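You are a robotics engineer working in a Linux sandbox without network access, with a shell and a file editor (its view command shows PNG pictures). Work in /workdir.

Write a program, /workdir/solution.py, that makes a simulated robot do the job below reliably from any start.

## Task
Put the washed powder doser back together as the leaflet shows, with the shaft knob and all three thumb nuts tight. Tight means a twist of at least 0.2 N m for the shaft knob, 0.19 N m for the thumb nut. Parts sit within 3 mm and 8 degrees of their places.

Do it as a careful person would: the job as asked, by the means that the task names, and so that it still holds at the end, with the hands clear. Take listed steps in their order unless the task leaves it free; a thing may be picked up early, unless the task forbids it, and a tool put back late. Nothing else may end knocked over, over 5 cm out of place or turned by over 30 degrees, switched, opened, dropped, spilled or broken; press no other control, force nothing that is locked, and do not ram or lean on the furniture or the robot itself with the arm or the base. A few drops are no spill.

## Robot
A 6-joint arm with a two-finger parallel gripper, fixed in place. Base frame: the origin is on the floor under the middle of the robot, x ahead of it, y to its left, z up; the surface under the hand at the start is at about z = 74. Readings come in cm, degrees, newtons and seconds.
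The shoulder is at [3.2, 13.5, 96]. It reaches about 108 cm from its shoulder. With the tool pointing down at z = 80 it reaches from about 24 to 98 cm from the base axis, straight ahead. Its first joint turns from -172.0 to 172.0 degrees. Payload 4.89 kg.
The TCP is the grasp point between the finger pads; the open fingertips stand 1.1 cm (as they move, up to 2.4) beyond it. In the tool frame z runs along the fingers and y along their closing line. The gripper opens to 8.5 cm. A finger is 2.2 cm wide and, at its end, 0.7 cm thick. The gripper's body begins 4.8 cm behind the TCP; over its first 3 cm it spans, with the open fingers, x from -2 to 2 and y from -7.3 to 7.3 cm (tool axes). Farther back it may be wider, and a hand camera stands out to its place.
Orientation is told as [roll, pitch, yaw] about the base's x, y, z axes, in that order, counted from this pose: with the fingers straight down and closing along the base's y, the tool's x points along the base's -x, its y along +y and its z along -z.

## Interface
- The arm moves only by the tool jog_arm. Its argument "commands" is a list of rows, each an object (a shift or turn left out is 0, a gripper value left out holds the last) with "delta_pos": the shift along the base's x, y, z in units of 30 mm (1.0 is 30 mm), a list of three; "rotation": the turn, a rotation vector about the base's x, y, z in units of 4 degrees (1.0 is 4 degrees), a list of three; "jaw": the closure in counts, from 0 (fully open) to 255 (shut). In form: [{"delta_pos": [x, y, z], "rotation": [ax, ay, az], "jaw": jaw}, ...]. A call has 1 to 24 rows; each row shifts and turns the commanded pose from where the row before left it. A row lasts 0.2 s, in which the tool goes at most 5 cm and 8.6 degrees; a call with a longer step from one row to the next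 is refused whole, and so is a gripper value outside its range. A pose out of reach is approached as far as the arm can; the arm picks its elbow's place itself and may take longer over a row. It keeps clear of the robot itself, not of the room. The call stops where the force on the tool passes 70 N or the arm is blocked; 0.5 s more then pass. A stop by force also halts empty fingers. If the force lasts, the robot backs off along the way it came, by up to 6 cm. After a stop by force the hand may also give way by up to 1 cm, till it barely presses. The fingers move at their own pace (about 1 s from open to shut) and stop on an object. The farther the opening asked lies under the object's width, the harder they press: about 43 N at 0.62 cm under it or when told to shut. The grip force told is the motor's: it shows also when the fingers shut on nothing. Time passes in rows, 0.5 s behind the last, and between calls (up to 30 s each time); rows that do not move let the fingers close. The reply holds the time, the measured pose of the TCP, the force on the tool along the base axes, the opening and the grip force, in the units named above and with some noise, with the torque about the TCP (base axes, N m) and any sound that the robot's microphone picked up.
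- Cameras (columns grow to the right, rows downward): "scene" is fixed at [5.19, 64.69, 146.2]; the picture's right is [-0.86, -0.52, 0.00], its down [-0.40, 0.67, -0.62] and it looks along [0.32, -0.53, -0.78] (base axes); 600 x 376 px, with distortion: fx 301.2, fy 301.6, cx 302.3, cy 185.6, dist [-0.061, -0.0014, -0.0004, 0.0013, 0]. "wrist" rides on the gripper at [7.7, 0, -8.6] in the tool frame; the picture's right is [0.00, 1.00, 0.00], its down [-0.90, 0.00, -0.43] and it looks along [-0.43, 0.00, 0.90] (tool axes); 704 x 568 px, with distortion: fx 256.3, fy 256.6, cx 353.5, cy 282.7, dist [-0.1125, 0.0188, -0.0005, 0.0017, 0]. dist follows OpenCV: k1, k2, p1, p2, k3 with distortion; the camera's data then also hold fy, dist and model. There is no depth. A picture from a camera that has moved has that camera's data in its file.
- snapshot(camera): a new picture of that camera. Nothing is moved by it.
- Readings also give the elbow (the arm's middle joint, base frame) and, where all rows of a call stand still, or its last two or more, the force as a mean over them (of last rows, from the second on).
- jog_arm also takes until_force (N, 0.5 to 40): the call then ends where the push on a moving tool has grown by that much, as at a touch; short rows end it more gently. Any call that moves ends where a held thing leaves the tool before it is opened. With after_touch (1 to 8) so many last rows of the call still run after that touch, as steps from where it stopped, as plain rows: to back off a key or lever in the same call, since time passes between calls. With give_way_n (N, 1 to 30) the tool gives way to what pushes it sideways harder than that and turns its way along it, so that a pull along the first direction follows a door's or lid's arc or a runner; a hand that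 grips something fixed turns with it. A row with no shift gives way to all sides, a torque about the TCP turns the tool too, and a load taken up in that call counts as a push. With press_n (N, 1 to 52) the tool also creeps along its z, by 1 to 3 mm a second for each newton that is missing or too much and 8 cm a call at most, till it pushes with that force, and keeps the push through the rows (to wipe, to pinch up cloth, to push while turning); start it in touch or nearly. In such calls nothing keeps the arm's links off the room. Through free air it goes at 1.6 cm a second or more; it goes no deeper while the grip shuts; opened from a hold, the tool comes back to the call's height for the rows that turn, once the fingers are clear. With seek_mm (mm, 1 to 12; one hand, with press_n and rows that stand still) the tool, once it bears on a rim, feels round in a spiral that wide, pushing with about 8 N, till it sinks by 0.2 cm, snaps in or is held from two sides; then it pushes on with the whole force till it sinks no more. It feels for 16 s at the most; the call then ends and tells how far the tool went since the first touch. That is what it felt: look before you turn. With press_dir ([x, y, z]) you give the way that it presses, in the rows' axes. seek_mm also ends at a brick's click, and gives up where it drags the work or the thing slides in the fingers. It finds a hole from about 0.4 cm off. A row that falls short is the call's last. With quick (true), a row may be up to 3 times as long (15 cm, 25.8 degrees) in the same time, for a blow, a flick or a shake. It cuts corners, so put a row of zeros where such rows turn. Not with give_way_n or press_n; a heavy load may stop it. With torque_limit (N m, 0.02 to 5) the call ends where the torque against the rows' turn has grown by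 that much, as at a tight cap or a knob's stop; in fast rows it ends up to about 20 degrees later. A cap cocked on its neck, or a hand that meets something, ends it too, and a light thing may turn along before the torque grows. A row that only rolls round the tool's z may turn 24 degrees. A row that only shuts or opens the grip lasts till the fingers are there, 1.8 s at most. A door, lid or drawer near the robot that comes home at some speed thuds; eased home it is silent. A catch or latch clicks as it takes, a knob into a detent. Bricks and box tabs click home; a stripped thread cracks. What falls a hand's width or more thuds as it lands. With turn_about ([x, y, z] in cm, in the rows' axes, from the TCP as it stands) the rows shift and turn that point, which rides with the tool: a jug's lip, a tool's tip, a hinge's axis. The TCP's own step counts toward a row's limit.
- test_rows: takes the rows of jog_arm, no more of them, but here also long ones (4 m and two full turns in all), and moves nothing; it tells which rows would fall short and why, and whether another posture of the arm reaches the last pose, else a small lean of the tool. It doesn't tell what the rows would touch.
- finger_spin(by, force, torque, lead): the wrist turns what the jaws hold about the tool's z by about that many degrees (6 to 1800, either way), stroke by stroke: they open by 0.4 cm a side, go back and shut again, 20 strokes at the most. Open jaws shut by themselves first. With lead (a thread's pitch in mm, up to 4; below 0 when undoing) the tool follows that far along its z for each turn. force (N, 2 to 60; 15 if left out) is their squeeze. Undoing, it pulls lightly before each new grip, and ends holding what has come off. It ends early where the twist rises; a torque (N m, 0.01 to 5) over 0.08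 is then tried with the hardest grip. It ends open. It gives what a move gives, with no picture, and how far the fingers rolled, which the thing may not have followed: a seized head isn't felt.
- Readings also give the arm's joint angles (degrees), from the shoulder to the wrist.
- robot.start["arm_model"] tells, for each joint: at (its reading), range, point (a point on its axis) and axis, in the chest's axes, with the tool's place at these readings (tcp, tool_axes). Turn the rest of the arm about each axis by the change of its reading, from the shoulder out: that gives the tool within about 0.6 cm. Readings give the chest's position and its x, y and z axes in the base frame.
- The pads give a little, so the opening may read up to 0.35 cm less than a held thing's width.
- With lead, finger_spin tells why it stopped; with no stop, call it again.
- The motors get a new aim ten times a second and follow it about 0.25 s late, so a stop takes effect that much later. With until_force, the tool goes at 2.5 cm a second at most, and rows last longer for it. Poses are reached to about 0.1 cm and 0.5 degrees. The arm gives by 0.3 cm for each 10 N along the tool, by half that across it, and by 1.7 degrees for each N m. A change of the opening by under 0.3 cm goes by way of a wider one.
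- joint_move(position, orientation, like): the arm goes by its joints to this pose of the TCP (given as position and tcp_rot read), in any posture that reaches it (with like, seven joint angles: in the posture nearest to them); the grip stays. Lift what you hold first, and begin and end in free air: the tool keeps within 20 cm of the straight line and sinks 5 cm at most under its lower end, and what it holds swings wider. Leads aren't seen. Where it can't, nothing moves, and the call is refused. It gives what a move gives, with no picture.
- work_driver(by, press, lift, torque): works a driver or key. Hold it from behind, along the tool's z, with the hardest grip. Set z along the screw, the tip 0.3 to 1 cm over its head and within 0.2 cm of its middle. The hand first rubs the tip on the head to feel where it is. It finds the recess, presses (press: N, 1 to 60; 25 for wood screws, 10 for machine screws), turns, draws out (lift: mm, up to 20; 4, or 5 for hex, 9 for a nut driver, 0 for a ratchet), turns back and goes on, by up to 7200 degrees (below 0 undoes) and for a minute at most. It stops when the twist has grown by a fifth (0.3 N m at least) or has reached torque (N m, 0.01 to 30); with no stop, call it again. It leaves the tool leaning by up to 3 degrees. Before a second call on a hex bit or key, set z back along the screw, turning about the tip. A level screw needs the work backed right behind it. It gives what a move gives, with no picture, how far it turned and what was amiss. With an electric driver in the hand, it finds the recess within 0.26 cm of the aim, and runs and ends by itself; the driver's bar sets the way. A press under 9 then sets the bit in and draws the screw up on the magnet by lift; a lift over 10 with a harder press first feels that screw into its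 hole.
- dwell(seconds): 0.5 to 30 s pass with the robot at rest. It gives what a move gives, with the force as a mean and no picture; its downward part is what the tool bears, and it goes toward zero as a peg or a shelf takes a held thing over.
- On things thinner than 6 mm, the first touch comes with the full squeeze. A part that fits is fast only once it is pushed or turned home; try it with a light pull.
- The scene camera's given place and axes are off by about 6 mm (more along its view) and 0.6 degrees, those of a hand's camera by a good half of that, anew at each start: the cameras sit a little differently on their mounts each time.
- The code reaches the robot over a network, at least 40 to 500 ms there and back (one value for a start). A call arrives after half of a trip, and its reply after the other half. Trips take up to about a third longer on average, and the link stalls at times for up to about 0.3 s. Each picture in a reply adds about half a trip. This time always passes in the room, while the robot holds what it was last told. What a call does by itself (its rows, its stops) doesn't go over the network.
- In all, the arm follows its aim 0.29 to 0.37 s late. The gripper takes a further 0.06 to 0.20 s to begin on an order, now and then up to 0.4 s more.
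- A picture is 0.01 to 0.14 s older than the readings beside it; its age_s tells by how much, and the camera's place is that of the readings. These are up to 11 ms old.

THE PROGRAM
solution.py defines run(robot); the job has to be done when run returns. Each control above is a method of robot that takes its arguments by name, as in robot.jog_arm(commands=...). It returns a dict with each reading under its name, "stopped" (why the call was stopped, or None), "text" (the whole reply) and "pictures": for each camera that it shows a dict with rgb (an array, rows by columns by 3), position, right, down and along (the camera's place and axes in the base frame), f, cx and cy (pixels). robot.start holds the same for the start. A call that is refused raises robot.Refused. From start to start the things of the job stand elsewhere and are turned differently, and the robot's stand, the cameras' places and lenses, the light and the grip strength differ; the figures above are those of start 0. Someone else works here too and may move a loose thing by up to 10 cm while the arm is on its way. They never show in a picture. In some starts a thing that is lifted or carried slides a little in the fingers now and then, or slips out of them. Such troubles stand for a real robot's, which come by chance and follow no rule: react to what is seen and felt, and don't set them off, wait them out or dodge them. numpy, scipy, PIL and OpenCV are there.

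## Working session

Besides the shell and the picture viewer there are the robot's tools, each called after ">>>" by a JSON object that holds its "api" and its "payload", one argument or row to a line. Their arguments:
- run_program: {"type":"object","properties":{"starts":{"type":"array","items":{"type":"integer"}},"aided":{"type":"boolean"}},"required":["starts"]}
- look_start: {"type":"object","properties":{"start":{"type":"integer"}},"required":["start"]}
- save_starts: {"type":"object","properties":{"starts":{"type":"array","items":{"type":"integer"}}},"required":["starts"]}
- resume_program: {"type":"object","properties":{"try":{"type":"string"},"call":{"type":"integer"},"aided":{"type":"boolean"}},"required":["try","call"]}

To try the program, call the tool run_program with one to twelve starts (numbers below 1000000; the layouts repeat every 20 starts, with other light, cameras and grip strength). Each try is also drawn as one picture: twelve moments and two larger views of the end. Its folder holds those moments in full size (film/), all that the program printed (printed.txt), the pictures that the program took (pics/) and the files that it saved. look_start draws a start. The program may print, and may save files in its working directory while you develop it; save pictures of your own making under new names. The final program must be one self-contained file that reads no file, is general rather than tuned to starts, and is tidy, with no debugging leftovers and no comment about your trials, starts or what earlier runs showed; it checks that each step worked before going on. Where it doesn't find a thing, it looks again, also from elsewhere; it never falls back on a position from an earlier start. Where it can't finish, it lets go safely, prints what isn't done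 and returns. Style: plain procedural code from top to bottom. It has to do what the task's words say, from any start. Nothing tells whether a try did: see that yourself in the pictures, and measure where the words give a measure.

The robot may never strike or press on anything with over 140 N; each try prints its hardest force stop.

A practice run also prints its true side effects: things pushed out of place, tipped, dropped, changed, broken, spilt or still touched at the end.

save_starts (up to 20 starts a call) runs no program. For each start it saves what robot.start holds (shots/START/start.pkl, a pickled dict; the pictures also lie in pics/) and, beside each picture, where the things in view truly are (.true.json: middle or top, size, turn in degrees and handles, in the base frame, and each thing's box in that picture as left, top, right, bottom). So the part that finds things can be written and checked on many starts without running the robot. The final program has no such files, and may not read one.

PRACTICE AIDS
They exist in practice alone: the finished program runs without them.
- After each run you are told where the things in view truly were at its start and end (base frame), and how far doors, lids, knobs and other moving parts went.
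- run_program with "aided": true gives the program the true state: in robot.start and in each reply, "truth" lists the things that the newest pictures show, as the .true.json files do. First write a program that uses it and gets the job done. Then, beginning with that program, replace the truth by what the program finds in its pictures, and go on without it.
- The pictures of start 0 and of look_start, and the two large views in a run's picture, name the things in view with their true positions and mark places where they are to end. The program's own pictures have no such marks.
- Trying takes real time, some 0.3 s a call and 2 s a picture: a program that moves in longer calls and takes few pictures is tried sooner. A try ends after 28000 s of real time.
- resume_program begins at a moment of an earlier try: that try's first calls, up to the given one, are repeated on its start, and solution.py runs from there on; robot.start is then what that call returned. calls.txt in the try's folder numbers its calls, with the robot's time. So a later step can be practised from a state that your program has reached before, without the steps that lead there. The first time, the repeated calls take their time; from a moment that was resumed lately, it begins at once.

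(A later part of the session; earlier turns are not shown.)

```bash
cd /workdir; cat src/d_find.py src/e_move.py
```

```text
# ---------------------------------------------------------------- finding the parts

def hue_band(low, high, least):
    def measure(colour):
        hue, saturation, value = np.moveaxis(cv2.cvtColor(colour, cv2.COLOR_RGB2HSV), -1, 0)
        inside = np.abs(wrap(hue - (low + high) / 2)) < (high - low) / 2
        return inside * ramp(saturation, least - 0.1, least + 0.1) * ramp(value, 30, 50)
    return measure


def black_colour(colour):
    return ramp(colour.max(-1), 55, 35)


def holder_colour(colour):
    return ramp(colour.max(-1), 110, 90) * ramp(greenness(colour), 0.045, 0.025)


def plain_colour(colour):
    high, low = colour.max(-1), colour.min(-1)
    return ramp(greenness(colour), 0.058, 0.04) * ramp((high - low) / (high + 30), 0.45, 0.3)


def bright_line(colour):
    light = np.log(colour[..., 0] + colour[..., 2] + 30)
    return ramp(light - cv2.GaussianBlur(light, (0, 0), 2.5), 0, 0.15)


COLOURS = {"table": table_colour, "pale": pale_colour, "black": black_colour, "holder": holder_colour,
           "plain": plain_colour, "line": bright_line, "blue": hue_band(195, 235, 0.25),
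           "red": hue_band(-20, 20, 0.45), "yellow": hue_band(28, 84, 0.3), "green": hue_band(122, 160, 0.5)}

COUNTS = {"lid": 1, "blue disc": 1, "white disc": 1, "screen": 1, "bridge": 1, "wiper": 1,
          "ring": 1, "nut": 3, "sleeve": 6, "hopper": 1, "knob": 1}
SIDES = {"white disc": 6, "blue disc": 6, "knob": 6, "bridge": 2, "wiper": 1}

# The room that a part takes on the table: all within FEET of its CORES.
FEET = {"lid": 4.7, "blue disc": 7.2, "white disc": 7.2, "screen": 4.2, "bridge": 2.2, "wiper": 0.8,
        "ring": 1.6, "nut": 1.2, "sleeve": 1.6, "hopper": 1.8, "knob": 1.5}
CORES = {**{kind: [(0, 0, 0)] for kind in FEET}, "bridge": [(x, 0, 0) for x in range(-9, 10)],
         "wiper": [(x, 0, 0) for x in range(-3, 4)]}

# For each round part: its colour, and the height and radii of a ring that has this colour all round.
RINGS = {"lid": ("yellow", 0.95, 2.5, 4.5), "blue disc": ("blue", 0.8, 6.5, 7.1),
         "white disc": ("pale", 1.0, 6.5, 7.1), "hopper": ("line", 11.55, 4.3, 4.7),
         "screen": ("pale", 0.3, 2.0, 4.1), "ring": ("red", 1.2, 1.0, 1.55), "nut": ("yellow", 1.5, 0.5, 1.15),
         "sleeve": ("line", 4.6, 1.38, 1.62), "knob": ("black", 2.0, 0.5, 1.35)}


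def restricted(view, z, inside):
    """The part of the view that shows the points of the level z for which inside is above 0."""
    rows, columns = view.free.shape
    pixels = 8.0 * np.stack(np.meshgrid(range(columns // 8 + 2), range(rows // 8 + 2)), -1)
    depth = inside(on_plane(view, pixels, z)).reshape(pixels.shape[:2])
    free = view.free * (cv2.warpAffine(depth, 8.0 * np.eye(2, 3), (columns, rows)) > 0)
    return SimpleNamespace(**{**vars(view), "free": free})


def off_plate(points):
    return (np.abs(place(invert(S.base), points)[:, :2]) - (8.6, 12.6)).max(1)


def on_table(points):
    """How far inside the table's outline these points are."""
    return -(points[..., :2] @ S.outline[:, :2].T + S.outline[:, 2]).max(-1)


def table_view(view):
    """The view without what the doser's plate hides."""
    return restricted(restricted(view, TABLE + 3.1, off_plate), TABLE + 3.9, off_plate)


def masked(view, points, margin):
    """The view without the places where it shows these points, each grown by this margin."""
    free, sizes = view.free.copy(), 1 + margin * view.focal[0] / np.linalg.norm(points - view.origin, axis=1)
    for (x, y), size in zip(project(view, points), sizes):
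        cv2.circle(free, (round(x), round(y)), int(size), 0, -1)
    return SimpleNamespace(**{**vars(view), "free": free})


def colour_map(view, colour):
    """0 to 255 for how much each pixel has this colour."""
    if colour not in view.maps:
        view.maps[colour] = (255 * COLOURS[colour](view.colour.astype(np.float32))).astype(np.uint8)
    return view.maps[colour]


def fused(views, grid, z, colour):
    """How much each cell of the level z has this colour, over all views, and where any of them shows it."""
    coarse = grid[0, 0] + 8 * (grid[:len(grid) // 8 + 2, :len(grid) // 8 + 2] - grid[0, 0])
    points = np.dstack([coarse, np.full(coarse.shape[:2], z)])
    total = weight = 0
    for view in views:
        nearness = (30 / np.linalg.norm(points - view.origin, axis=-1)) ** 3
        fine = cv2.warpAffine(np.dstack([project(view, points), nearness]).astype(np.float32),
                              8.0 * np.eye(2, 3), grid.shape[:2])
        share = sees(view, fine[..., :2]) * fine[..., 2]
        total, weight = total + sample(colour_map(view, colour), fine[..., :2]) * share, weight + share
    return total / np.maximum(255 * weight, 1e-6), weight > 0


def peaks_of(score, grid, least, spacing, most=12):
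    score, found = score.copy(), []
    while len(found) < most and score.max() > least:
        cell = np.unravel_index(score.argmax(), score.shape)
        found.append((float(score[cell]), cell))
        score[np.linalg.norm(grid - grid[cell], axis=-1) < spacing] = 0
    return found


def on_green(views, grid, radius):
    """Near 1 where a thing of this radius would be surrounded by the table."""
    step = grid[0, 1, 0] - grid[0, 0, 0]
    table, seen = fused(views, grid, TABLE, "table")
    far = np.linalg.norm(plan_grid((0, 0), radius + 4, step), axis=-1)
    return ramp(mean_under(table, seen, (far > radius + 0.5) & (far < radius + 4))[0], 0.2, 0.4)


def spot_round(kind, views, middle, half):
    colour, height, inner, outer = RINGS[kind]
    step, least = (0.15, 0.15 if kind == "hopper" else 0.3) if colour == "line" else (0.25, 0.5)
    grid = plan_grid(middle, half, step)
    values, seen = fused(views, grid, TABLE + height, colour)
    stencil = plan_grid((0, 0), step * round((outer + 1.6) / step), step)
    far, sector = np.linalg.norm(stencil, axis=-1), np.degrees(np.arctan2(stencil[..., 1], stencil[..., 0])) // 60
    band = (far >= inner) & (far <= outer)
    sixths = np.sort([mean_under(values, seen, band & (sector == k))[0] for k in range(-3, 3)], axis=0)
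    beside, _ = mean_under(values, seen, (far > outer + 0.5) & (far < outer + 1.5))
    score = (sixths[:3].mean(0) - beside) * on_green(views, grid, outer)
    return [(value, level_pose(*grid[cell], TABLE)) for value, cell in peaks_of(score, grid, least, outer)]


def spot_bridge(views, middle, half):
    grid, stencil = plan_grid(middle, half, 0.5), plan_grid((0, 0), 13.5, 0.5)
    values, seen = fused(views, grid, TABLE + 1, "pale")
    scores = []
    for yaw in range(0, 180, 4):
        u, v = np.moveaxis(np.abs(stencil @ about_z(yaw)[:2, :2]), -1, 0)
        outside = np.maximum(u - 11.6, v - 2.2)
        inside, share = mean_under(values, seen, outside < 0)
        beside, _ = mean_under(values, seen, (outside > 0.2) & (outside < 1.4))
        scores.append((inside - beside) * ramp(share, 0.1, 0.6))
    score, turned = np.max(scores, 0) * on_green(views, grid, 6), np.argmax(scores, 0)
    return [(value, level_pose(*grid[cell], TABLE, 4 * turned[cell]))
            for value, cell in peaks_of(score, grid, 0.4, 8, 3)]


def spot_wiper(views, middle, half):
    grid = plan_grid(middle, half, 0.25)
    values, _ = fused(views, grid, TABLE + 2.2, "green")
    score = 3 * cv2.GaussianBlur(values, (0, 0), 8) * on_green(views, grid, 4)
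    found = []
    for value, cell in peaks_of(score, grid, 0.25, 8, 3):
        near = (np.linalg.norm(grid - grid[cell], axis=-1) < 8) & (values > 0.2)
        _, axes = np.linalg.eigh(np.cov(grid[near].T, aweights=values[near]))
        ends = np.percentile(grid[near] @ axes, [3, 97], axis=0)
        found.append((value, level_pose(*(axes @ ends.mean(0)), TABLE, heading(axes[:, 1]))))
    return found


def spot(kind, views, middle, half):
    """Rough places where a part of this kind seems to stand, the likeliest first, each with its score."""
    if kind in RINGS:
        return spot_round(kind, views, middle, half)
    return (spot_bridge if kind == "bridge" else spot_wiper)(views, middle, half)


def showing(views, point, most):
    """The nearest of the views that show this point."""
    shown = [view for view in views if sees(view, project(view, point[None]))[0]]
    return sorted(shown, key=lambda view: np.linalg.norm(view.origin - point))[:most]


def table_slack(kind):
    return {"wiper": FREE, "hopper": (1, 1, 0.5, 0, 0, 0)}.get(kind, ON_TABLE)


def measure(kind, views, rough):
    """The exact pose of a part that was spotted, and the support that the pictures give it."""
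    views, guesses = showing(views, rough[0] + UP, 4), [rough]
    if SIDES.get(kind) == 6:
        guesses = [compose(rough, level_pose(0, 0, 0, yaw)) for yaw in (0, 15, 30, 45)]
    if kind == "wiper":
        lies = [((0, 0, 1.0), (0, -13, 0)), ((0, 0, 1.6), (0, 0, 0)), ((0, 0.6, 1.3), (90, 0, 0)),
                ((0, -0.6, 1.3), (-90, 0, 0))]
        guesses = [compose(compose(rough, level_pose(0, 0, 0, yaw)), (np.array(at), turn(roll)))
                   for yaw in (0, 180) for at, roll in lies]
    fits = [fit(views, SHAPES[kind], guess, table_slack(kind), (8, 5, 3, 2, 1.5)) for guess in guesses]
    pose, _, support, _ = max(fits, key=lambda result: result[2])
    return pose, support


def overlap(kind, pose, other):
    """Whether a part in this pose would stand inside the other."""
    core, others = place(pose, CORES[kind]), place(other.pose, CORES[other.kind])
    return np.linalg.norm(core[:, None, :2] - others[:, :2], axis=-1).min() < FEET[kind] + FEET[other.kind] - 0.5


def find_parts(views, middle, half):
    """Adds the parts that are still missed, and that these views show, to the loose ones."""
    views = [table_view(view) for view in views]
    for kind in COUNTS:
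        for _, rough in spot(kind, views, middle, half) if missed(kind) else ():
            if missed(kind) and not any(overlap(kind, rough, part) for part in S.loose):
                pose, support = measure(kind, views, rough)
                if support > 0.5 and not any(overlap(kind, pose, part) for part in S.loose):
                    S.loose.append(SimpleNamespace(kind=kind, pose=pose, slack=table_slack(kind)))


def missed(kind):
    return COUNTS[kind] - sum(part.kind == kind for part in S.loose + S.fitted + [S.held] if part)


# ---------------------------------------------------------------- the arm

def note(reply):
    S.p = np.array(reply["position"], float)
    S.R = Rotation.from_euler("xyz", reply["tcp_rot"], degrees=True).as_matrix() @ FINGERS_DOWN
    S.width, S.force, S.joints = reply["width"], np.array(reply["ft_force"], float), reply["joint angles"]
    S.reply = reply
    return reply["stopped"] or ("out of reach" if "out of reach" in reply.get("text", "") else None)


def aim_anew():
    S.aim, S.checks = (S.p, S.R), np.ones(5)


def jog(rows, **options):
    """Runs the rows and keeps count of the commanded pose; returns why they were stopped, or None."""
    for first in range(0, len(rows), 24):
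        stopped = note(S.robot.jog_arm(commands=rows[first:first + 24], **options))
        for step in rows[first:first + 24]:
            S.aim = nudged(S.aim, np.r_[step["delta_pos"], step["rotation"]] * (3, 3, 3, 4, 4, 4))
        if stopped or "press_n" in options or "give_way_n" in options:
            aim_anew()
        if stopped:
            return stopped
    return None


def steady():
    """Sets the count of the commanded pose right by a reading in free air; all but its yaw scatters around it."""
    error = np.r_[S.p - S.aim[0], turn_vector(S.R @ S.aim[1].T)]
    log("steady", error.round(2), S.checks[:3])  #DBG
    if np.abs(error[:3]).max() > 1 or np.abs(error[3:]).max() > 3:
        aim_anew()
    else:
        S.checks = np.minimum(S.checks + 1, 8)
        S.aim = nudged(S.aim, np.r_[np.clip(error[:5], -0.25, 0.25) / S.checks, error[5]])


def row(shift=(0, 0, 0), rotation=(0, 0, 0)):
    return {"delta_pos": [float(a) / 3 for a in shift], "rotation": [float(a) / 4 for a in rotation]}


def jaw_row(width):
    return {**row(), "jaw": int(np.clip(round((FULL_OPENING - width) * 30), 0, 255))}


def open_to(width):
    if abs(S.width - width) > 0.1:
        jog([jaw_row(width)])


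def wrist_joints(p, R):
    """Where the three joints of the wrist are in this pose, from the hand to the forearm."""
    wrist = p - 24.2 * R[:, 2]
    offset = wrist - S.pivot
    across = about_z(heading(offset) - np.degrees(np.arcsin(13.3 / max(np.hypot(*offset[:2]), 14))))[:, 1]
    middle = wrist - 10 * unit(np.cross(R[:, 2], across))
    return np.array([wrist, middle, middle - 13.3 * across])


def yaw_of(R):
    """The tool's yaw, its lean left aside."""
    M = R @ FINGERS_DOWN
    return np.degrees(np.arctan2(M[1, 0] - M[0, 1], M[0, 0] + M[1, 1]))


def twist(p, R):
    """How far the last joint is from its middle in this pose."""
    joints = wrist_joints(p, R)
    return heading((joints[1] - joints[0]) @ R)


def stretch(p, R):
    """The distance from shoulder to wrist in this pose; the straight arm spans 81.7."""
    return float(np.linalg.norm(wrist_joints(p, R)[2] - S.pivot))


def swing(p, R):
    """The first joint's angle in this pose; beyond -108 the forearm meets the pole on the robot's stand."""
    return heading(wrist_joints(p, R)[2] - S.pivot)


def reachable(p, R):
    return 19 < stretch(p, R) < 81 and abs(twist(p, R)) < 166 and swing(p, R) > -104


def pulled_in(pose):
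    """The pose, shifted till it is in reach and the arm is clear of its own column and of the pole."""
    p, R = pose
    while stretch(p, R) < 18:
        p = p + 0.3 * unit((p - S.pivot) * [1, 1, 0])
    while -150 < swing(p, R) < -106:
        p = S.pivot + about_z(0.5) @ (p - S.pivot)
    while stretch(p, R) > 81 and apart(p, S.pivot) > 40:
        p = p + 0.3 * unit((S.pivot - p) * [1, 1, 0])
    return p, R


def above(pose, height):
    return pose[0] + height * UP, pose[1]


def backed(tool, distance):
    return tool[0] - distance * tool[1][:, 2], tool[1]


def poses_between(start, end, step):
    """The way from pose to pose: round the robot's column, and with the last joint inside its range."""
    (p0, R0), (p1, R1) = start, end
    a0, a1 = p0 - S.pivot, p1 - S.pivot
    arc = wrap(heading(a1) - heading(a0))
    yaw0, yaw1 = yaw_of(R0), yaw_of(R1)
    spin = wrap(yaw1 - yaw0)
    spin += 360 * round((twist(p1, R1) - twist(p0, R0) + arc - spin) / 360)
    lean0, lean1 = turn_vector(R0 @ tool_axes(yaw0).T), turn_vector(R1 @ tool_axes(yaw1).T)

    def blend(first, last, t):
        bend = arc if abs(arc) > 40 else 0
        return about_z(bend * t) @ (first + t * (about_z(-bend) @ last - first))

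    def pose_at(t):
        return S.pivot + blend(a0, a1, t), turn(blend(lean0, lean1, t)) @ tool_axes(yaw0 + spin * t)

    fine = [pose_at(t) for t in np.linspace(0, 1, 21)]
    count = max(20 * max(np.linalg.norm(b[0] - a[0]) / step, np.linalg.norm(turn_vector(b[1] @ a[1].T)) / 8)
                for a, b in zip(fine, fine[1:]))
    return [start, *[pulled_in(pose_at(t)) for t in np.linspace(0, 1, int(np.ceil(count)) + 1)[1:-1]], end]


def rows_between(start, end, step):
    poses = poses_between(start, end, step)
    return [row(b[0] - a[0], turn_vector(b[1] @ a[1].T)) for a, b in zip(poses, poses[1:])]


def move(*poses, step=4.0, rest=0):
    """Goes through the poses, pausing at each corner."""
    rows, last = [], S.aim
    for pose in poses:
        rows += ([row()] if rows else []) + rows_between(last, pose, step)
        last = pose
    stopped = jog(rows + [row()] * rest)
    if stopped:
        raise Hitch(f"the move ended early ({stopped})")


def advance(way, length, force, pace=0.5):
    """Goes this way by length, or till it meets this force; tells whether it did."""
    count, (p, R), checks = max(1, int(np.ceil(length / pace))), S.aim, S.checks
    stopped = jog([row(way * length / count)] * count, until_force=force)
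    if stopped:
        S.aim, S.checks = (p + way * ((S.p - p) @ way), R), np.where(np.abs(np.r_[way, 0, 0]) > 0.3, 1, checks)
    return bool(stopped)


def look():
    return make_view(S.robot.snapshot(camera="wrist")["pictures"]["wrist"], S.width)


def camera_at(point, yaw, lean=0.0):
    """The tool pose that puts the camera at this point."""
    R = tool_axes(yaw, lean)
    return np.array(point, float) - R @ CAMERA_IN_TOOL, R
```

```bash
cd /workdir; cat src/f_plan.py src/g_seat.py
```

```text
# ---------------------------------------------------------------- room for the gripper

def lathe(*profile, at=(0, 0)):
    """Points on the skin of a round body, given as (radius, height) pairs."""
    rings = []
    for a, b in zip(np.array(profile, float), profile[1:]):
        for radius, z in np.linspace(a, b, int(np.linalg.norm(b - a) / 0.45) + 2):
            angles = np.linspace(0, 2 * np.pi, int(radius * 18) + 1, endpoint=False)
            rings.append(np.c_[at[0] + radius * np.cos(angles), at[1] + radius * np.sin(angles), z + 0 * angles])
    return np.vstack(rings)


def block(*spans):
    return box_corners(*[np.linspace(low, high, int((high - low) / 0.5) + 2) for low, high in spans])


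BODIES = {
    "white disc": lathe((7.2, 0), (7.2, 1), (1.6, 1), (1.6, 2.6), (0, 2.6)),
    "blue disc": lathe((7.2, 0), (7.2, 0.8), (1.6, 0.8), (1.6, 2.2), (0, 2.2)),
    "ring": lathe((1.6, 0), (1.6, 1.2), (1, 1.2)),
    "sleeve": lathe((1.6, 0), (1.6, 4.6), (1.3, 4.6)),
    "knob": lathe((1.4, 0), (1.64, 0.9), (1.64, 2.2), (0, 2.2)),
    "nut": lathe((0.87, 0), (1.2, 0.45), (1.2, 1.6), (0, 1.6)),
    "wiper": np.r_[block((-4.35, 4.35), (-1.1, 1.1), (0, 1.2)), block((0.4, 4), (-0.15, 0.15), (-1.2, 0))],
    "bridge": block((-11.6, 11.6), (-2.2, 2.2), (0, 1)),
    "hopper": lathe((1.6, 0), (1.6, 2.8), (2, 2.9), (4.5, 7.1), (4.6, 11.3), (4.3, 11.3)),
    "screen": lathe((4.2, 0), (4.2, 0.5), (0.7, 0.5), (0.7, 3), (0, 3)),
    "lid": lathe((4.7, 0), (4.7, 1), (1.05, 1), (1.05, 3.1), (0, 3.1)),
    "doser": np.vstack([
        block((-8.5, 8.5), (-12.5, 12.5), (3.6, 4)), lathe((7.4, 4.5), (0.9, 4.5), (0.9, 10.4), (0.4, 11.6)),
        lathe((1, 4), (1, 10.3), (0.4, 12.7), at=WIPER_POST),
        *[lathe((0.8, 4), (0.8, 11.2), (0.4, 11.2), (0.4, 13.2), at=at) for at in BRIDGE_POSTS],
        *[lathe((0.9, 0), (0.9, 3.5), at=at) for at in rectangle(7.2, 11.2)]]),
}
HEIGHTS = {kind: body[:, 2].max() for kind, body in BODIES.items()}
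EITHER_WAY_UP = ("sleeve", "ring", "bridge")

# The ways in which a part can lie on the table, as turns from upright; the first is its usual one.
LIES = {**{kind: [(0, 0, 0), (0, 14, 0)] for kind in BODIES},
        **{kind: [(0, 0, 0), (0, 90, 0)] for kind in ("sleeve", "ring")},
        **{kind: [(0, 0, 0), (0, 14, 0), (0, 165, 0)] for kind in ("white disc", "blue disc")},
        "screen": [(0, 0, 0), (0, 14, 0), (0, 146, 0)],
        "lid": [(0, 0, 0), (0, 14, 0), (0, 152, 0), (0, 180, 0)],
        "nut": [(0, 0, 0), (0, 50, 0), (0, 90, 0), (0, 180, 0)],
        "knob": [(0, 0, 0), (0, 75, 0), (0, 180, 0)],
        "hopper": [(0, 0, 0), (0, 67, 0), (0, 90, 0), (0, 180, 0)],
        "wiper": [(0, -14, 0), (52, 0, 0), (-52, 0, 0), (90, 0, 0), (-90, 0, 0), (180, 0, 0), (0, 90, 0)]}
MIDDLES = {kind: (body.min(0) + body.max(0)) / 2 for kind, body in BODIES.items()}


def resting(kind, R, at, level=TABLE):
    """The pose of a part that is turned like this and rests on the level, its middle over at."""
    body = BODIES[kind] @ R.T
    return np.r_[at[:2] - (body.min(0) + body.max(0))[:2] / 2, level - body[:, 2].min()], R


def standing(pose):
    return tilt_of(pose[1]) < 30


def normalised(kind, pose):
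    """The same pose, told with the right side up where the part has none."""
    if kind in EITHER_WAY_UP and pose[1][2, 2] < -0.1:
        return compose(pose, (HEIGHTS[kind] * UP, turn([180, 0, 0])))
    return pose


def form_of(part):
    return (SHAPES if standing(part.pose) else WHOLES)[part.kind]


def middle_of(part):
    return place(part.pose, MIDDLES[part.kind])


def without(parts, part):
    return [other for other in parts if other is not part]


def solid(mask, size):
    return cv2.morphologyEx(mask.astype(np.uint8), cv2.MORPH_OPEN, np.ones((size, size))) > 0


def table_grid():
    """Cells over all the table: in the doser's frame, and in the robot's."""
    local = plan_grid((0, 0), 68, 0.4)
    return local, S.base[0][:2] + local @ S.base[1][:2, :2].T


def map_table(views):
    """Notes the table's outline, and points on the leaflet behind the doser."""
    local, grid = table_grid()
    table, seen = fused([table_view(view) for view in views], grid, TABLE, "table")
    S.outline = ConvexHull(grid[solid(table > 0.7, 12)]).equations
    leaflet = solid((cv2.medianBlur(table, 5) < 0.4) & seen & (local[..., 0] > 9), 24)
    for strip, line in zip(leaflet[::3], local[::3]):
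        if strip.any() and abs(line[0, 1]) < 62:
            u, v = line[strip.argmax()]
            slope = [(u + 0.45 * z + back, v, z) for z in range(28) for back in range(0, 28 - z, 2)]
            S.leaflet = np.r_[S.leaflet, place(S.base, slope)]


def map_holders(views):
    """Notes points on the black holders, of which only the hopper's is tall.

    What is known of them gives way where three of these views show the place.
    """
    views, (_, grid), points = [table_view(view) for view in views], table_grid(), []
    vacant, tall = on_table(grid) > 3, False
    for part in S.loose:
        for core in place(part.pose, CORES[part.kind]) if part.kind != "wiper" else ():
            distance = np.linalg.norm(grid - core[:2], axis=-1)
            vacant, tall = vacant & (distance > FEET[part.kind] + 0.6), tall | (part.kind == "hopper") & (distance < 6)
    for height in np.arange(0.6, 3.7, 0.5):
        black = solid((fused(views, grid, TABLE + height, "holder")[0] > 0.8) & vacant & (tall | (height < 2)), 3)
        points.append(np.c_[grid[black], np.full(black.sum(), TABLE + height)])
    old, new = S.holders, np.vstack(points)
    if len(old):
        old, new = old[times_seen(views, old) < 3], new[times_seen(views, new) >= 3]
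    S.holders = np.r_[old, new]


def times_seen(views, points):
    return sum(sees(view, project(view, points)).astype(int) for view in views)


def obstacles(but=None):
    things = [place(part.pose, BODIES[part.kind]) for part in S.loose + S.fitted if part is not but]
    return np.vstack([place(S.base, BODIES["doser"]), S.leaflet, S.holders, *things])


def unhidden(views, middle, but=None):
    """The views without the places where a known thing may hide a part that has its middle here."""
    points = surroundings(obstacles(but), middle, middle[2] + 1)[0]
    return [masked(view, points, 0.4) for view in views]


def surroundings(points, middle, lowest=TABLE):
    """The obstacles that the gripper can meet near middle, and the tall ones that the wrist can meet."""
    near = (np.linalg.norm(points[:, :2] - middle[:2], axis=1) < 26) & (points[:, 2] > lowest)
    return points[near], points[points[:, 2] > TABLE + 4][::3]


def gripper_boxes(width, opening):
    """The gripper between two openings, as boxes (low and high corner) on one side of the tool."""
    inner, outer, tip = width / 2, opening / 2, tip_depth(width)
    link = np.linspace(outer + 3.05, max(outer + 3.05, 6.7), 4)
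    return np.array([[(-1.1, inner, -30), (1.1, outer + 0.8, tip)],
                     [(-1.35, inner, -30), (1.35, outer + 1.5, tip - 1.5)],
                     [(-1.95, inner, -30), (1.95, link[0], tip - 3.6)],
                     [(-1.6, inner, -30), (1.6, link[1] + 0.1, -3.2)],
                     [(-2, 0, -30), (2, link[2], -4.5)],
                     [(-2, 0, -30), (2, link[3], -5.6)],
                     [(-5.6, 0, -30), (10.2, 1.8, -7.9)],
                     [(-3.9, 0, -30), (3.9, 3.9, -9.9)]])


def box_feet(tool, boxes):
    """The lowest level of each box."""
    up = tool[1][2]
    return tool[0][2] + (boxes[:, :, ::2] * up[::2]).min(1).sum(1) - abs(up[1]) * boxes[:, 1, 1]


def clearance(tool, boxes, scene):
    """The least gap around gripper and wrist as they come into this pose, from above or along the fingers."""
    points, tall = scene
    feet = box_feet(tool, boxes) - TABLE
    gap = min(feet[1:].min(), np.inf if feet[0] > 0.1 else -2)
    for joint in wrist_joints(*tool):
        gap = min(gap, joint[2] - TABLE - 7, np.linalg.norm(tall - joint, axis=1).min() - 7)
    for rise in (0, 1.2, 2.5, 4, 6) if tool[1][2, 2] > -0.995 else (0,):
        local = (points - tool[0] - rise * UP) @ tool[1]
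        local[:, 1] = np.abs(local[:, 1])
        local = local[(local[:, 2] < 4.5) & (local[:, 1] < 9.5) & (np.abs(local[:, 0] - 2.3) < 10.2)]
        for low, high in boxes if len(local) else ():
            beyond = np.maximum(low - local, local - high)
            gap = min(gap, (np.linalg.norm(np.maximum(beyond, 0), axis=1) + np.minimum(beyond.max(1), 0)).min())
    return gap


def ease(tool, grip, spare, scene, enough, headroom):
    """How well the gripper fits into this pose, opened by spare: up to enough, and below 0 where it touches."""
    if not (reachable(*tool) and reachable(*above(tool, headroom))):
        return -np.inf
    gap = clearance(tool, gripper_boxes(grip.width, grip.width + spare), scene)
    return min(gap, enough) + 3 * min(gap - 0.1, 0)


def best_of(options):
    """The option whose first item is the greatest."""
    return max(options, key=lambda option: option[0], default=(-np.inf, None))


# ---------------------------------------------------------------- choosing a grip

# For each part: the width that the fingers close on, and the height of their tips over the part's foot.
GRIPS = {"white disc": (3.2, 1.25), "blue disc": (3.2, 1.0), "ring": (3.2, 0.2), "sleeve": (3.2, 3.3),
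         "knob": (3.4, 0.9), "nut": (2.4, 0.45), "wiper": (2.2, 0.25), "bridge": (0.96, 0.2),
         "hopper": (0.45, 8.8), "screen": (1.36, 1.3), "lid": (2.1, 1.35)}
SCREWED = ("knob", "nut")
LEANS = (0, -12, 12, -24, 24, -36, 36)


def grip_spots(kind, lean):
    """Where on a part the fingers may close: x, y, the tool's yaw, the width, and what speaks against it."""
    yaws, width = range(0, 360, 60 if kind == "knob" else 15), GRIPS[kind][0]
    if kind == "bridge":
        beside_hole = [(0, y, yaw, width, 0) for y in (-1.72, 1.72) for yaw in (0, 180) if lean == 0]
        return beside_hole + [(x, 0, yaw, 4.4, 0.05 + 0.03 * abs(x))
                              for x in (0, -2.7, 2.7, -5, 5, -7.5, 7.5) for yaw in (0, 180)]
    if kind == "wiper":
        return [(x, 0, yaw, width, 0.05 * abs(x + 1)) for x in (-2, -1, 0, 1, 2, 3) for yaw in (0, 180)]
    if kind == "hopper":
        return [(*about_z(yaw)[:2, 1] * side, yaw, width, 0) for yaw in yaws for side in (-4.38, 4.38)]
    return [(*about_z(yaw)[:2, 0] * off, yaw, width, 0.3 * abs(off)) for yaw in yaws
            for off in ((0,) if kind in SCREWED else (0, -0.55, 0.55))]


def upright_grips(kind, leans):
    """The grips on a standing part: the tool's pose in its frame, the width, and what speaks against each."""
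    for lean in leans:
        edge = 0.7 * np.clip(lean / 25, -1, 1)
        z = GRIPS[kind][1] + (1.1 - abs(edge)) * np.sin(np.radians(abs(lean)))
        for x, y, yaw, width, cost in grip_spots(kind, lean):
            R = tool_axes(yaw, lean)
            yield SimpleNamespace(pose=(np.array([x, y, z]) - R @ (edge, 0, tip_depth(width)), R),
                                  width=width, cost=cost + 0.008 * abs(lean), lie=turn(LIES[kind][0]))


def ranked(part, grips, points):
    """The grips that the part can be taken with where it lies, the best first, each with its rating.

    A grip counts for less each time that one like it was tried in this step of the job.
    """
    scene, options, best = surroundings(points, part.pose[0], TABLE + 0.1), [], -np.inf
    for grip in grips:
        if 0.75 - grip.cost > best - 0.4:
            tool = compose(part.pose, grip.pose)
            rating = ease(tool, grip, SPARE, scene, 0.75, 4) - grip.cost - 0.0005 * abs(twist(*tool))
            rating -= 0.5 * sum(apart(tool[0], p) < 1.5 and np.trace(tool[1] @ R.T) > 2.6 for p, R in S.tried)
            options, best = options + [(rating, grip)], max(best, rating)
    return sorted([option for option in options if option[0] > -2], key=lambda option: -option[0])


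def seat_scene(seat, but=None):
    return surroundings(obstacles(but), seat[0], seat[0][2] - 1.5)


def plan_setting(kind, grip, seat, scene):
    """The best of the ways in which a part that is held in this grip sits alike on its seat: rating and pose."""
    options, count = [], 24 if kind == "knob" else SIDES.get(kind, 24)
    for k in range(count):
        pose = compose(seat, level_pose(0, 0, 0, 360 * k / count))
        tool = compose(pose, grip.pose)
        rating = ease(tool, grip, 0.55, scene, 0.5, ENTRIES[kind] + 1)
        options.append((rating - 0.0005 * abs(twist(*tool) - 160 * (kind in SCREWED)), pose))
    return best_of(options)


def plan_grip(part, seat):
    """The grip with the most room both where a standing part is and at its seat: its rating and the grip."""
    scene, best = seat_scene(seat, part), (-np.inf, None)
    for rating, grip in ranked(part, upright_grips(part.kind, (0,) if part.kind in SCREWED else LEANS), obstacles(part)):
        if rating + 0.4 < best[0]:
            break
        best = best_of([best, (rating + plan_setting(part.kind, grip, seat, scene)[0], grip)])
    return best


def way_out(part):
    """The least level shift that takes a part clear of what hangs over it."""
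    body, (points, _) = place(part.pose, BODIES[part.kind]), surroundings(obstacles(part), part.pose[0])
    beside = cKDTree(points)
    overhead = cKDTree(points[points[:, 2] > body[:, 2].max() + 0.3][:, :2].reshape(-1, 2))
    room = min(0.3, beside.query(body)[0].min()) - 0.05
    for length in np.arange(0, 9, 0.75):
        for way in [about_z(angle)[:, 0] for angle in range(0, 360, 20)] if length else [0 * UP]:
            if overhead.query((body + length * way)[:, :2], distance_upper_bound=0.55)[0].min() > 0.55 and all(
                    beside.query(body + t * way, distance_upper_bound=1)[0].min() > room
                    for t in np.arange(0.4, length + 0.4, 0.4)):
                return length * way
    return 0 * UP


# ---------------------------------------------------------------- where the parts belong

ORDER = (["white disc", "ring"] + ["sleeve"] * 6
         + ["blue disc", "knob", "wiper", "nut", "bridge", "nut", "nut", "hopper", "screen", "lid"])

# How far over its seat a part first meets the doser.
ENTRIES = {"white disc": 7.2, "ring": 4.6, "sleeve": 1.0, "blue disc": 3.4, "knob": 1.2, "wiper": 2.4,
           "nut": 1.2, "bridge": 2.0, "hopper": 2.9, "screen": 4.0, "lid": 0.7}


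def fitted(kind):
    return [part for part in S.fitted if part.kind == kind]


def within_reach(seat):
    """The seat of a knob or nut, leaned toward the robot as far as the arm needs to work along its axis."""
    axis = unit(np.cross(seat[0] - S.pivot, UP))
    for lean in np.arange(0, 12, 0.5):
        pose = seat[0] + 0.8 * (UP - turn(lean * axis) @ UP), turn(lean * axis) @ seat[1]
        if stretch(*above(compose(pose, (3 * UP, FINGERS_DOWN)), 2.3)) < 80.9:
            break
    return pose


def seat_of(kind):
    """The pose in which the next part of this kind belongs."""
    done = len(fitted(kind))
    if kind == "sleeve":
        return compose(fitted("white disc")[0].pose, level_pose(*POCKETS[done], 0))
    if kind == "blue disc":
        return above(fitted("white disc")[0].pose, 3.8)
    if kind in ("screen", "lid"):
        return above(fitted("hopper")[0].pose, 7.3 if kind == "screen" else 10.6)
    if kind == "nut":
        return within_reach(compose(S.base, level_pose(*(WIPER_POST, *BRIDGE_POSTS)[done], 12.2 if done else 11.7)))
    if kind == "knob":
        return within_reach(compose(S.base, level_pose(0, 0, 10.6)))
    return compose(S.base, {
        "white disc": level_pose(0, 0, 4.6), "ring": level_pose(0, 0, 7.2),
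        "wiper": level_pose(WIPER_POST[0], WIPER_POST[1] + WIPER_HOLE, 10.5, -90),
        "bridge": level_pose(*HOPPER_SEAT, 11.2, 90), "hopper": level_pose(*HOPPER_SEAT, 9.4)}[kind])
```

```bash
cd /workdir; cat src/g_turn.py src/h_hand.py
```

```text
# ---------------------------------------------------------------- righting a part, or bringing it within reach

# The heights on a round part's axis at which it can be gripped when it lies.
WAISTS = {"sleeve": (3.5, 2.3), "ring": (0.6,), "nut": (1.0, 0.75), "knob": (1.5, 1.3)}

# How thick the flat parts are at their edge.
EDGES = {"white disc": 1.0, "blue disc": 0.8, "screen": 0.5, "lid": 1.0}


def laying_pose(pose, grip):
    """The tool's pose for setting a part down in this pose, with the fingertips just off the table."""
    tool = compose(pose, grip.pose)
    return above(tool, max(0, TABLE + 0.2 - box_feet(tool, gripper_boxes(grip.width, grip.width))[0]))


def rising_axes(kind, R):
    """The axes of a lying part of which one should be turned upward next."""
    if kind == "wiper":
        return [R[:, 2] if abs(R[2, 0]) > 0.7 else -R[:, 0]]
    if kind not in (*WAISTS, "hopper"):
        return []
    if R[2, 2] < -0.7:
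        return [R @ about_z(yaw)[:, 0] for yaw in range(0, 360, 30)]
    return [R[:, 2], -R[:, 2]] if kind in EITHER_WAY_UP else [R[:, 2]]


def tipping_holds(kind, R, axis, across):
    """Where a lying part may be held while this axis is turned up: the width and the points."""
    if kind == "wiper":
        spots, raised = ((-1, 1), 0) if abs(R[2, 0]) > 0.7 else ((-2.2,), 0.4)
        return 2.2 * abs(across[1]) + 1.2 * abs(across[2]), [(x, 0, 0.6) + raised * R[2] for x in spots]
    if kind == "hopper" and R[2, 2] < -0.7:
        return 3.2, [1.4 * UP]
    if kind == "hopper":
        return 1.1, [10.6 * UP + side * across for side in (-4.25, 4.25)]
    heights = [HEIGHTS[kind] - z if axis @ R[:, 2] < -0.5 else z for z in WAISTS[kind]]
    return GRIPS[kind][0], [z * UP for z in heights]


def tipping_grips(kind, pose):
    """The grips across a lying part with which it can be set down a quarter turn nearer to standing."""
    for axis in rising_axes(kind, pose[1]):
        closing = unit(np.cross(axis, UP))
        lie = turn(closing * np.degrees(np.arccos(axis[2]))) @ pose[1]
        if kind == "wiper" and lie[2, 2] > 0.9:
            lie = about_z(heading(lie[:, 0])) @ turn(LIES[kind][0])
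        width, points = tipping_holds(kind, pose[1], axis, closing @ pose[1])
        leans = (63, 56, 49, 42, 35) if kind == "hopper" else (35, 42, 49, 56)
        for lean, side, point, edge, depth in product(leans, (1, -1), points, (0, -0.6, 0.6), (1.2, 0.7, 0.35)):
            fingers = turn(-lean * closing) @ np.cross(axis, closing)
            R = np.c_[np.cross(side * closing, fingers), side * closing, fingers]
            tool = place(pose, point) - R @ (edge, 0, tip_depth(width) - depth), R
            grip = SimpleNamespace(pose=compose(invert(pose), tool), width=width, lie=lie)
            laid = resting(kind, lie, (0, 0))
            laying = laying_pose(laid, grip)
            fall = laying[0][2] - compose(laid, grip.pose)[0][2]
            grip.cost = 0.3 * abs(edge) + 0.4 * (1.2 - depth) + fall + 0.01 * (63 - lean) * (kind == "hopper")
            boxes = gripper_boxes(width, width + SPARE)
            if box_feet(laying, boxes)[1:].min() > TABLE + 0.6 and box_feet(tool, boxes).min() > TABLE + 0.1:
                yield grip


def edge_grips(kind, pose):
    """The grips on the edge of a flat part with which it is set down aslant and the right side up.

    Where the part lies too level for the hand, the fingers come wide open and lift its edge as they close.
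    """
    body, middle = place(pose, BODIES[kind]), place(pose, MIDDLES[kind])
    for yaw, side in product(range(0, 360, 15), (1, -1)):
        fingers, width = about_z(yaw)[:, 0], EDGES[kind]
        closed = SimpleNamespace(width=width, lie=turn(29 * np.cross(UP, fingers)), pose=(
            width / 2 * UP - (FEET[kind] - 1.7 + tip_depth(width)) * fingers,
            np.c_[np.cross(side * UP, fingers), side * UP, fingers]))
        way = pose[1] @ fingers
        lift = max(0, 29 + np.degrees(np.arcsin(way[2])))
        lifted = turn(lift * unit(np.cross(UP, way))) @ pose[1]
        tool = compose(resting(kind, lifted, middle + 0.02 * lift * way, body[:, 2].min()), closed.pose)
        local = place(invert(tool), body)
        opening = 2 * np.abs(local[(np.abs(local[:, 0]) < 1.1) & (local[:, 2] < 2.4), 1]).max(initial=0)
        if width / 2 < opening < FULL_OPENING - SPARE:
            yield SimpleNamespace(pose=compose(invert(pose), tool), width=opening, cost=0.01 * lift, closed=closed)


def righting_grips(kind, pose):
    return list((edge_grips if kind in EDGES else tipping_grips)(kind, pose))


def least_cost(grips):
    return min([grip.cost for grip in grips] + [1])


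def rough_grips(kind, pose, drawback):
    """Grips across a part (the hopper's spout), good enough to bring it to a place with more room."""
    body = place(pose, BODIES[kind])
    spots = place(pose, CORES[kind] + (1.3 * UP if kind == "hopper" else BODIES[kind].mean(0)))
    holds = [(0, 0.4), (-0.6, 0.4), (0.6, 0.4)] if len(spots) == 1 else [(0, 0.4), (0, -0.05)]
    for spot, yaw, lean, (edge, depth) in product(spots, range(0, 360, 12), (0, -18, 18, -36, 36, -54, 54), holds):
        R = tool_axes(yaw, lean)
        local = (body - spot) @ R
        across = local[np.abs(local[:, 0] + edge) < 1.1, 1]
        width = np.ptp(across) if len(across) else np.inf
        if width < (7 if len(spots) == 1 else 2 * FEET[kind] + 1.8):
            tool = spot + R @ (-edge, (across.min() + across.max()) / 2, depth - tip_depth(width)), R
            rise = max(0, body[:, 2].min() + 0.25 - box_feet(tool, gripper_boxes(width, width))[0])
            cost = 0.004 * abs(lean) + 0.3 * abs(edge) - 0.5 * depth + rise + 0.1 * (width - 2 * FEET[kind])
            if rise < 0.7:
                yield SimpleNamespace(pose=compose(invert(pose), above(tool, rise)),
                                      width=width, lie=pose[1], cost=drawback + cost)


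def free_spots(points, near):
    """Places on the table with room around them, well within reach."""
    grid = plan_grid(S.pivot, 78, 3)
    reach = np.linalg.norm(grid - S.pivot[:2], axis=-1)
    usable = (on_table(grid) > 12) & (reach > 40) & (reach < 76)
    room = cKDTree(points[:, :2]).query(grid)[0]
    score = usable * (10 + np.minimum(room, 14) - 0.05 * np.linalg.norm(grid - near[:2], axis=-1))
    return [np.r_[grid[cell], TABLE] for _, cell in peaks_of(score, grid, 0, 10, 4)]


def plan_laying(part, grip):
    """Where to set a part down from this grip so that it is easy to take again: the rating and its pose."""
    points, options, best = obstacles(part), [], (-np.inf, None)
    beside = cKDTree(points[:, :2])
    for rank, spot in enumerate(free_spots(points, part.pose[0])):
        scene = surroundings(points, spot)
        for yaw in range(0, 360, 30):
            pose = resting(part.kind, about_z(yaw) @ grip.lie, spot)
            tool, room = laying_pose(pose, grip), beside.query(place(pose, BODIES[part.kind])[:, :2])[0].min()
            options.append((ease(tool, grip, SPARE, scene, 0.5, 4) + min(room - 2, 0)
                            - 0.02 * rank - 0.0005 * abs(twist(*tool)), pose))
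    for rating, pose in sorted(options, key=lambda option: -option[0]):
        if rating < best[0] + 0.25:
            break
        if not standing(normalised(part.kind, pose)):
            laid = SimpleNamespace(kind=part.kind, pose=pose)
            grips = sorted(righting_grips(part.kind, pose), key=lambda grip: grip.cost)
            rating += best_of(ranked(laid, grips, points))[0] - 0.75 + least_cost(grips)
        best = best_of([best, (rating, pose)])
    return best


def plan_detour(part, seat):
    """How to set a part down elsewhere, nearer to standing if it lies: the rating, the grip and the new pose."""
    kind, best = part.kind, (-np.inf, None, None)
    fine = list(upright_grips(kind, range(-48, 49, 8))) if standing(part.pose) else righting_grips(kind, part.pose)
    grips = sorted([*fine, *rough_grips(kind, part.pose, least_cost(fine) + 1)], key=lambda grip: grip.cost)
    for rating, grip in ranked(part, grips, obstacles(part))[:8]:
        if rating + 0.2 < best[0]:
            break
        laying, pose = plan_laying(part, getattr(grip, "closed", grip))
        best = best_of([best, (rating + laying, grip, pose)])
    rating, grip, pose = best
    if grip and standing(part.pose):
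        rating = min(rating, plan_grip(SimpleNamespace(kind=kind, pose=pose), seat)[0])
    return rating, grip, pose


# ---------------------------------------------------------------- getting about

def hang(R):
    """How far the gripper or what it holds reaches under the TCP."""
    depth = -box_feet((0 * UP, R), gripper_boxes(0, S.width)).min()
    if S.held is None:
        return depth
    return max(depth, -(place(invert(S.grip.pose), BODIES[S.held.kind]) @ R[2]).min())


def go(*poses, step=4.0):
    """Goes through the poses and comes to rest in free air."""
    move(*poses, step=min(step, 2.5) if S.held else step, rest=2)
    steady()


def is_clear(way, points):
    """Whether the gripper and what it holds keep their distance from these points in all poses of the way."""
    boxes, beside = gripper_boxes(0, S.width), cKDTree(points)
    load = place(invert(S.grip.pose), BODIES[S.held.kind][::3]) if S.held else np.zeros((1, 3))
    return all(beside.query(place(pose, load), distance_upper_bound=2)[0].min() > 1.7
               and clearance(pose, boxes, surroundings(points, pose[0])) > 1.2 for pose in way)


def travel(goal):
    """Goes to the goal: with empty hand over the top of everything, with a part no higher than need be."""
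    start, corners = S.aim, []
    if apart(S.p, goal[0]) > 1.5 or np.linalg.norm(turn_vector(goal[1] @ S.R.T)) > 8:
        points, depth = obstacles(), max(hang(R) for _, R in poses_between(start, goal, 50))
        top = max([TABLE + 13.2] + [place(part.pose, BODIES[part.kind])[:, 2].max() for part in S.fitted + S.loose])
        least = (TABLE + 5 if S.held else top + 1.5) + depth
        for height in np.arange(least, max(top + 1.5 + depth, TABLE + 32) + 2.5, 2.5):
            ends = [pulled_in(above(pose, max(0, height - pose[0][2]))) for pose in (start, goal)]
            if is_clear(poses_between(*ends, 2)[-2:0:-1], points[points[:, 2] > TABLE + 2]):
                break
        corners = [pose for pose, end in zip(ends, (start, goal)) if pose[0][2] > end[0][2] + 0.3]
    go(*corners, goal)


def shoot(point, yaw, lean=0.0):
    """A picture with the camera at this point, or as near to it as reach and room allow."""
    p, R = camera_at(point, yaw, lean)
    outward = unit((p - S.pivot) * [1, 1, 0])
    p = p + outward * max(0, 32 - apart(p - 24.2 * R[:, 2], S.pivot))
    pose, points = pulled_in((p, R)), obstacles()
    excess = twist(*pose) - np.clip(twist(*pose), -160, 160)
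    pose = pose[0], pose[1] @ about_z(excess)
    while clearance(pose, gripper_boxes(0, S.width), surroundings(points, pose[0])) < 1.5:
        pose = pulled_in(above(pose, 2))
    try:
        travel(pose)
    except Hitch as hitch:
        print(f"A picture is taken short of its place: {hitch}")
        jog([row()] * 3)
    return look()


def views_around(point, height, sides=(-110, 0, 110)):
    """Pictures of this point from several sides, counted from the robot's."""
    yaws = [heading(point - S.pivot) + side for side in sides]
    return [shoot(point + about_z(yaw) @ (-0.45 * height, 0, height), yaw) for yaw in yaws]


# ---------------------------------------------------------------- taking and leaving a part

def remeasure(part, views):
    """Measures a loose part anew; False if the last view doesn't show it where it was."""
    views, form = unhidden(views, place(part.pose, MIDDLES[part.kind] + HEIGHTS[part.kind] / 3 * UP), part), form_of(part)
    pose = fit(views, form, part.pose, part.slack, (7, 4, 2.5, 1.5))[0]
    support = fit(views[-1:], form, pose, np.divide(part.slack, 20), (1.5,))[2]
    log("remeasure", part.kind, (pose[0] - part.pose[0]).round(2), turn_vector(pose[1] @ part.pose[1].T).round(1), round(support, 2))  #DBG
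    if support > 0.35:
        part.pose = pose
    return support > 0.35


def depth_in(kind, grip):
    """How far the gripper has to draw back from this grip till the fingers are clear of the part."""
    local = place(invert(grip.pose), BODIES[kind])
    return tip_depth(grip.width) - local[np.abs(local[:, 0]) < 1.5, 2].min()


def holding():
    return S.held is not None and 0.45 * min(S.grip.width, GRIPS[S.held.kind][0]) < S.width < S.grip.width + 0.6


def let_go(spare):
    """Opens a little and draws the fingers back from the held part."""
    open_to(max(S.width, S.grip.width) + spare)
    distance = depth_in(S.held.kind, S.grip) + 1
    S.held = None
    clear = pulled_in(backed(S.aim, distance))
    go(clear, pulled_in(above(clear, max(1, 7 - distance))), step=1.5)


def take(part, grip):
    """Grips a loose part and lifts it clear."""
    kind, views, clear = part.kind, [], depth_in(part.kind, grip)
    log("take", kind, part.pose[0].round(1), "tilt", round(tilt_of(part.pose[1])), "grip", grip.pose[0].round(2), round(grip.width, 2), "lean", round(tilt_of(compose(part.pose, grip.pose)[1] @ FINGERS_DOWN)))  #DBG
    S.focus = part.pose[0]
    S.tried.append(compose(part.pose, grip.pose))
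    if part.slack == FREE:
        views = views_around(middle_of(part), 16 + 0.7 * HEIGHTS[kind], (-70, 70))
    for way_there, distance in ((travel, clear + 10), (go, clear + 2.5)):
        way_there(pulled_in(backed(compose(part.pose, grip.pose), distance)))
        open_to(grip.width + SPARE)
        views.append(look())
        if not remeasure(part, views):
            S.loose = without(S.loose, part)
            raise Hitch("it isn't where it was")
    tool = compose(part.pose, grip.pose)
    go(backed(tool, clear + 0.6))
    way = tool[1][:, 2]
    advance(way, (tool[0] - S.aim[0]) @ way, 6)
    log("down", (S.p - tool[0]).round(2), S.force)  #DBG
    S.held, S.grip, S.loose = part, SimpleNamespace(**vars(grip)), without(S.loose, part)
    if (tool[0] - S.p) @ way > 0.4:
        let_go(SPARE)
        raise Hitch("the fingers met something on their way down")
    jog([jaw_row(0)])
    jog([row()] * 2)
    S.grip = getattr(grip, "closed", S.grip)
    log("shut", S.width, S.reply["finger_force"], (S.p - tool[0]).round(2), S.force)  #DBG
    if not holding():
        S.phantoms.append(middle_of(part))
        let_go(SPARE)
        raise Hitch("the fingers didn't close on it")
    view = look()
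    if part.slack != FREE and standing(part.pose):
        remeasure(part, [view])
    if not hasattr(grip, "closed"):
        S.grip.pose = compose(invert(part.pose), view.tool)
    log("grip", (S.grip.pose[0] - grip.pose[0]).round(2), turn_vector(S.grip.pose[1] @ grip.pose[1].T).round(1))  #DBG
    shift = way_out(part)
    if shift.any():
        log("way out", shift.round(1))  #DBG
        advance(UP, 0.3, 15)
        advance(unit(shift), np.linalg.norm(shift), 12)
    if advance(UP, 3.5, 15) and holding():
        let_go(SPARE)
        raise Hitch("it is caught under something")
    if not holding():
        raise Hitch("it slipped out of the fingers")


def lay_down(pose):
    """Sets the held part down on the table in this pose."""
    part, tool = S.held, laying_pose(pose, S.grip)
    S.focus = None
    travel(above(tool, 3))
    if not holding():
        raise Hitch("it slipped out of the fingers")
    advance(-UP, 3.1, 4, 0.3)
    log("laid", part.kind, pose[0].round(1), "tilt", round(tilt_of(pose[1])), (S.p - tool[0]).round(2), S.width)  #DBG
    S.focus = pose[0]
    let_go(SPARE)
    if not inspect(part.kind, pose):
        raise Hitch("it didn't stay where it was set down")
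```

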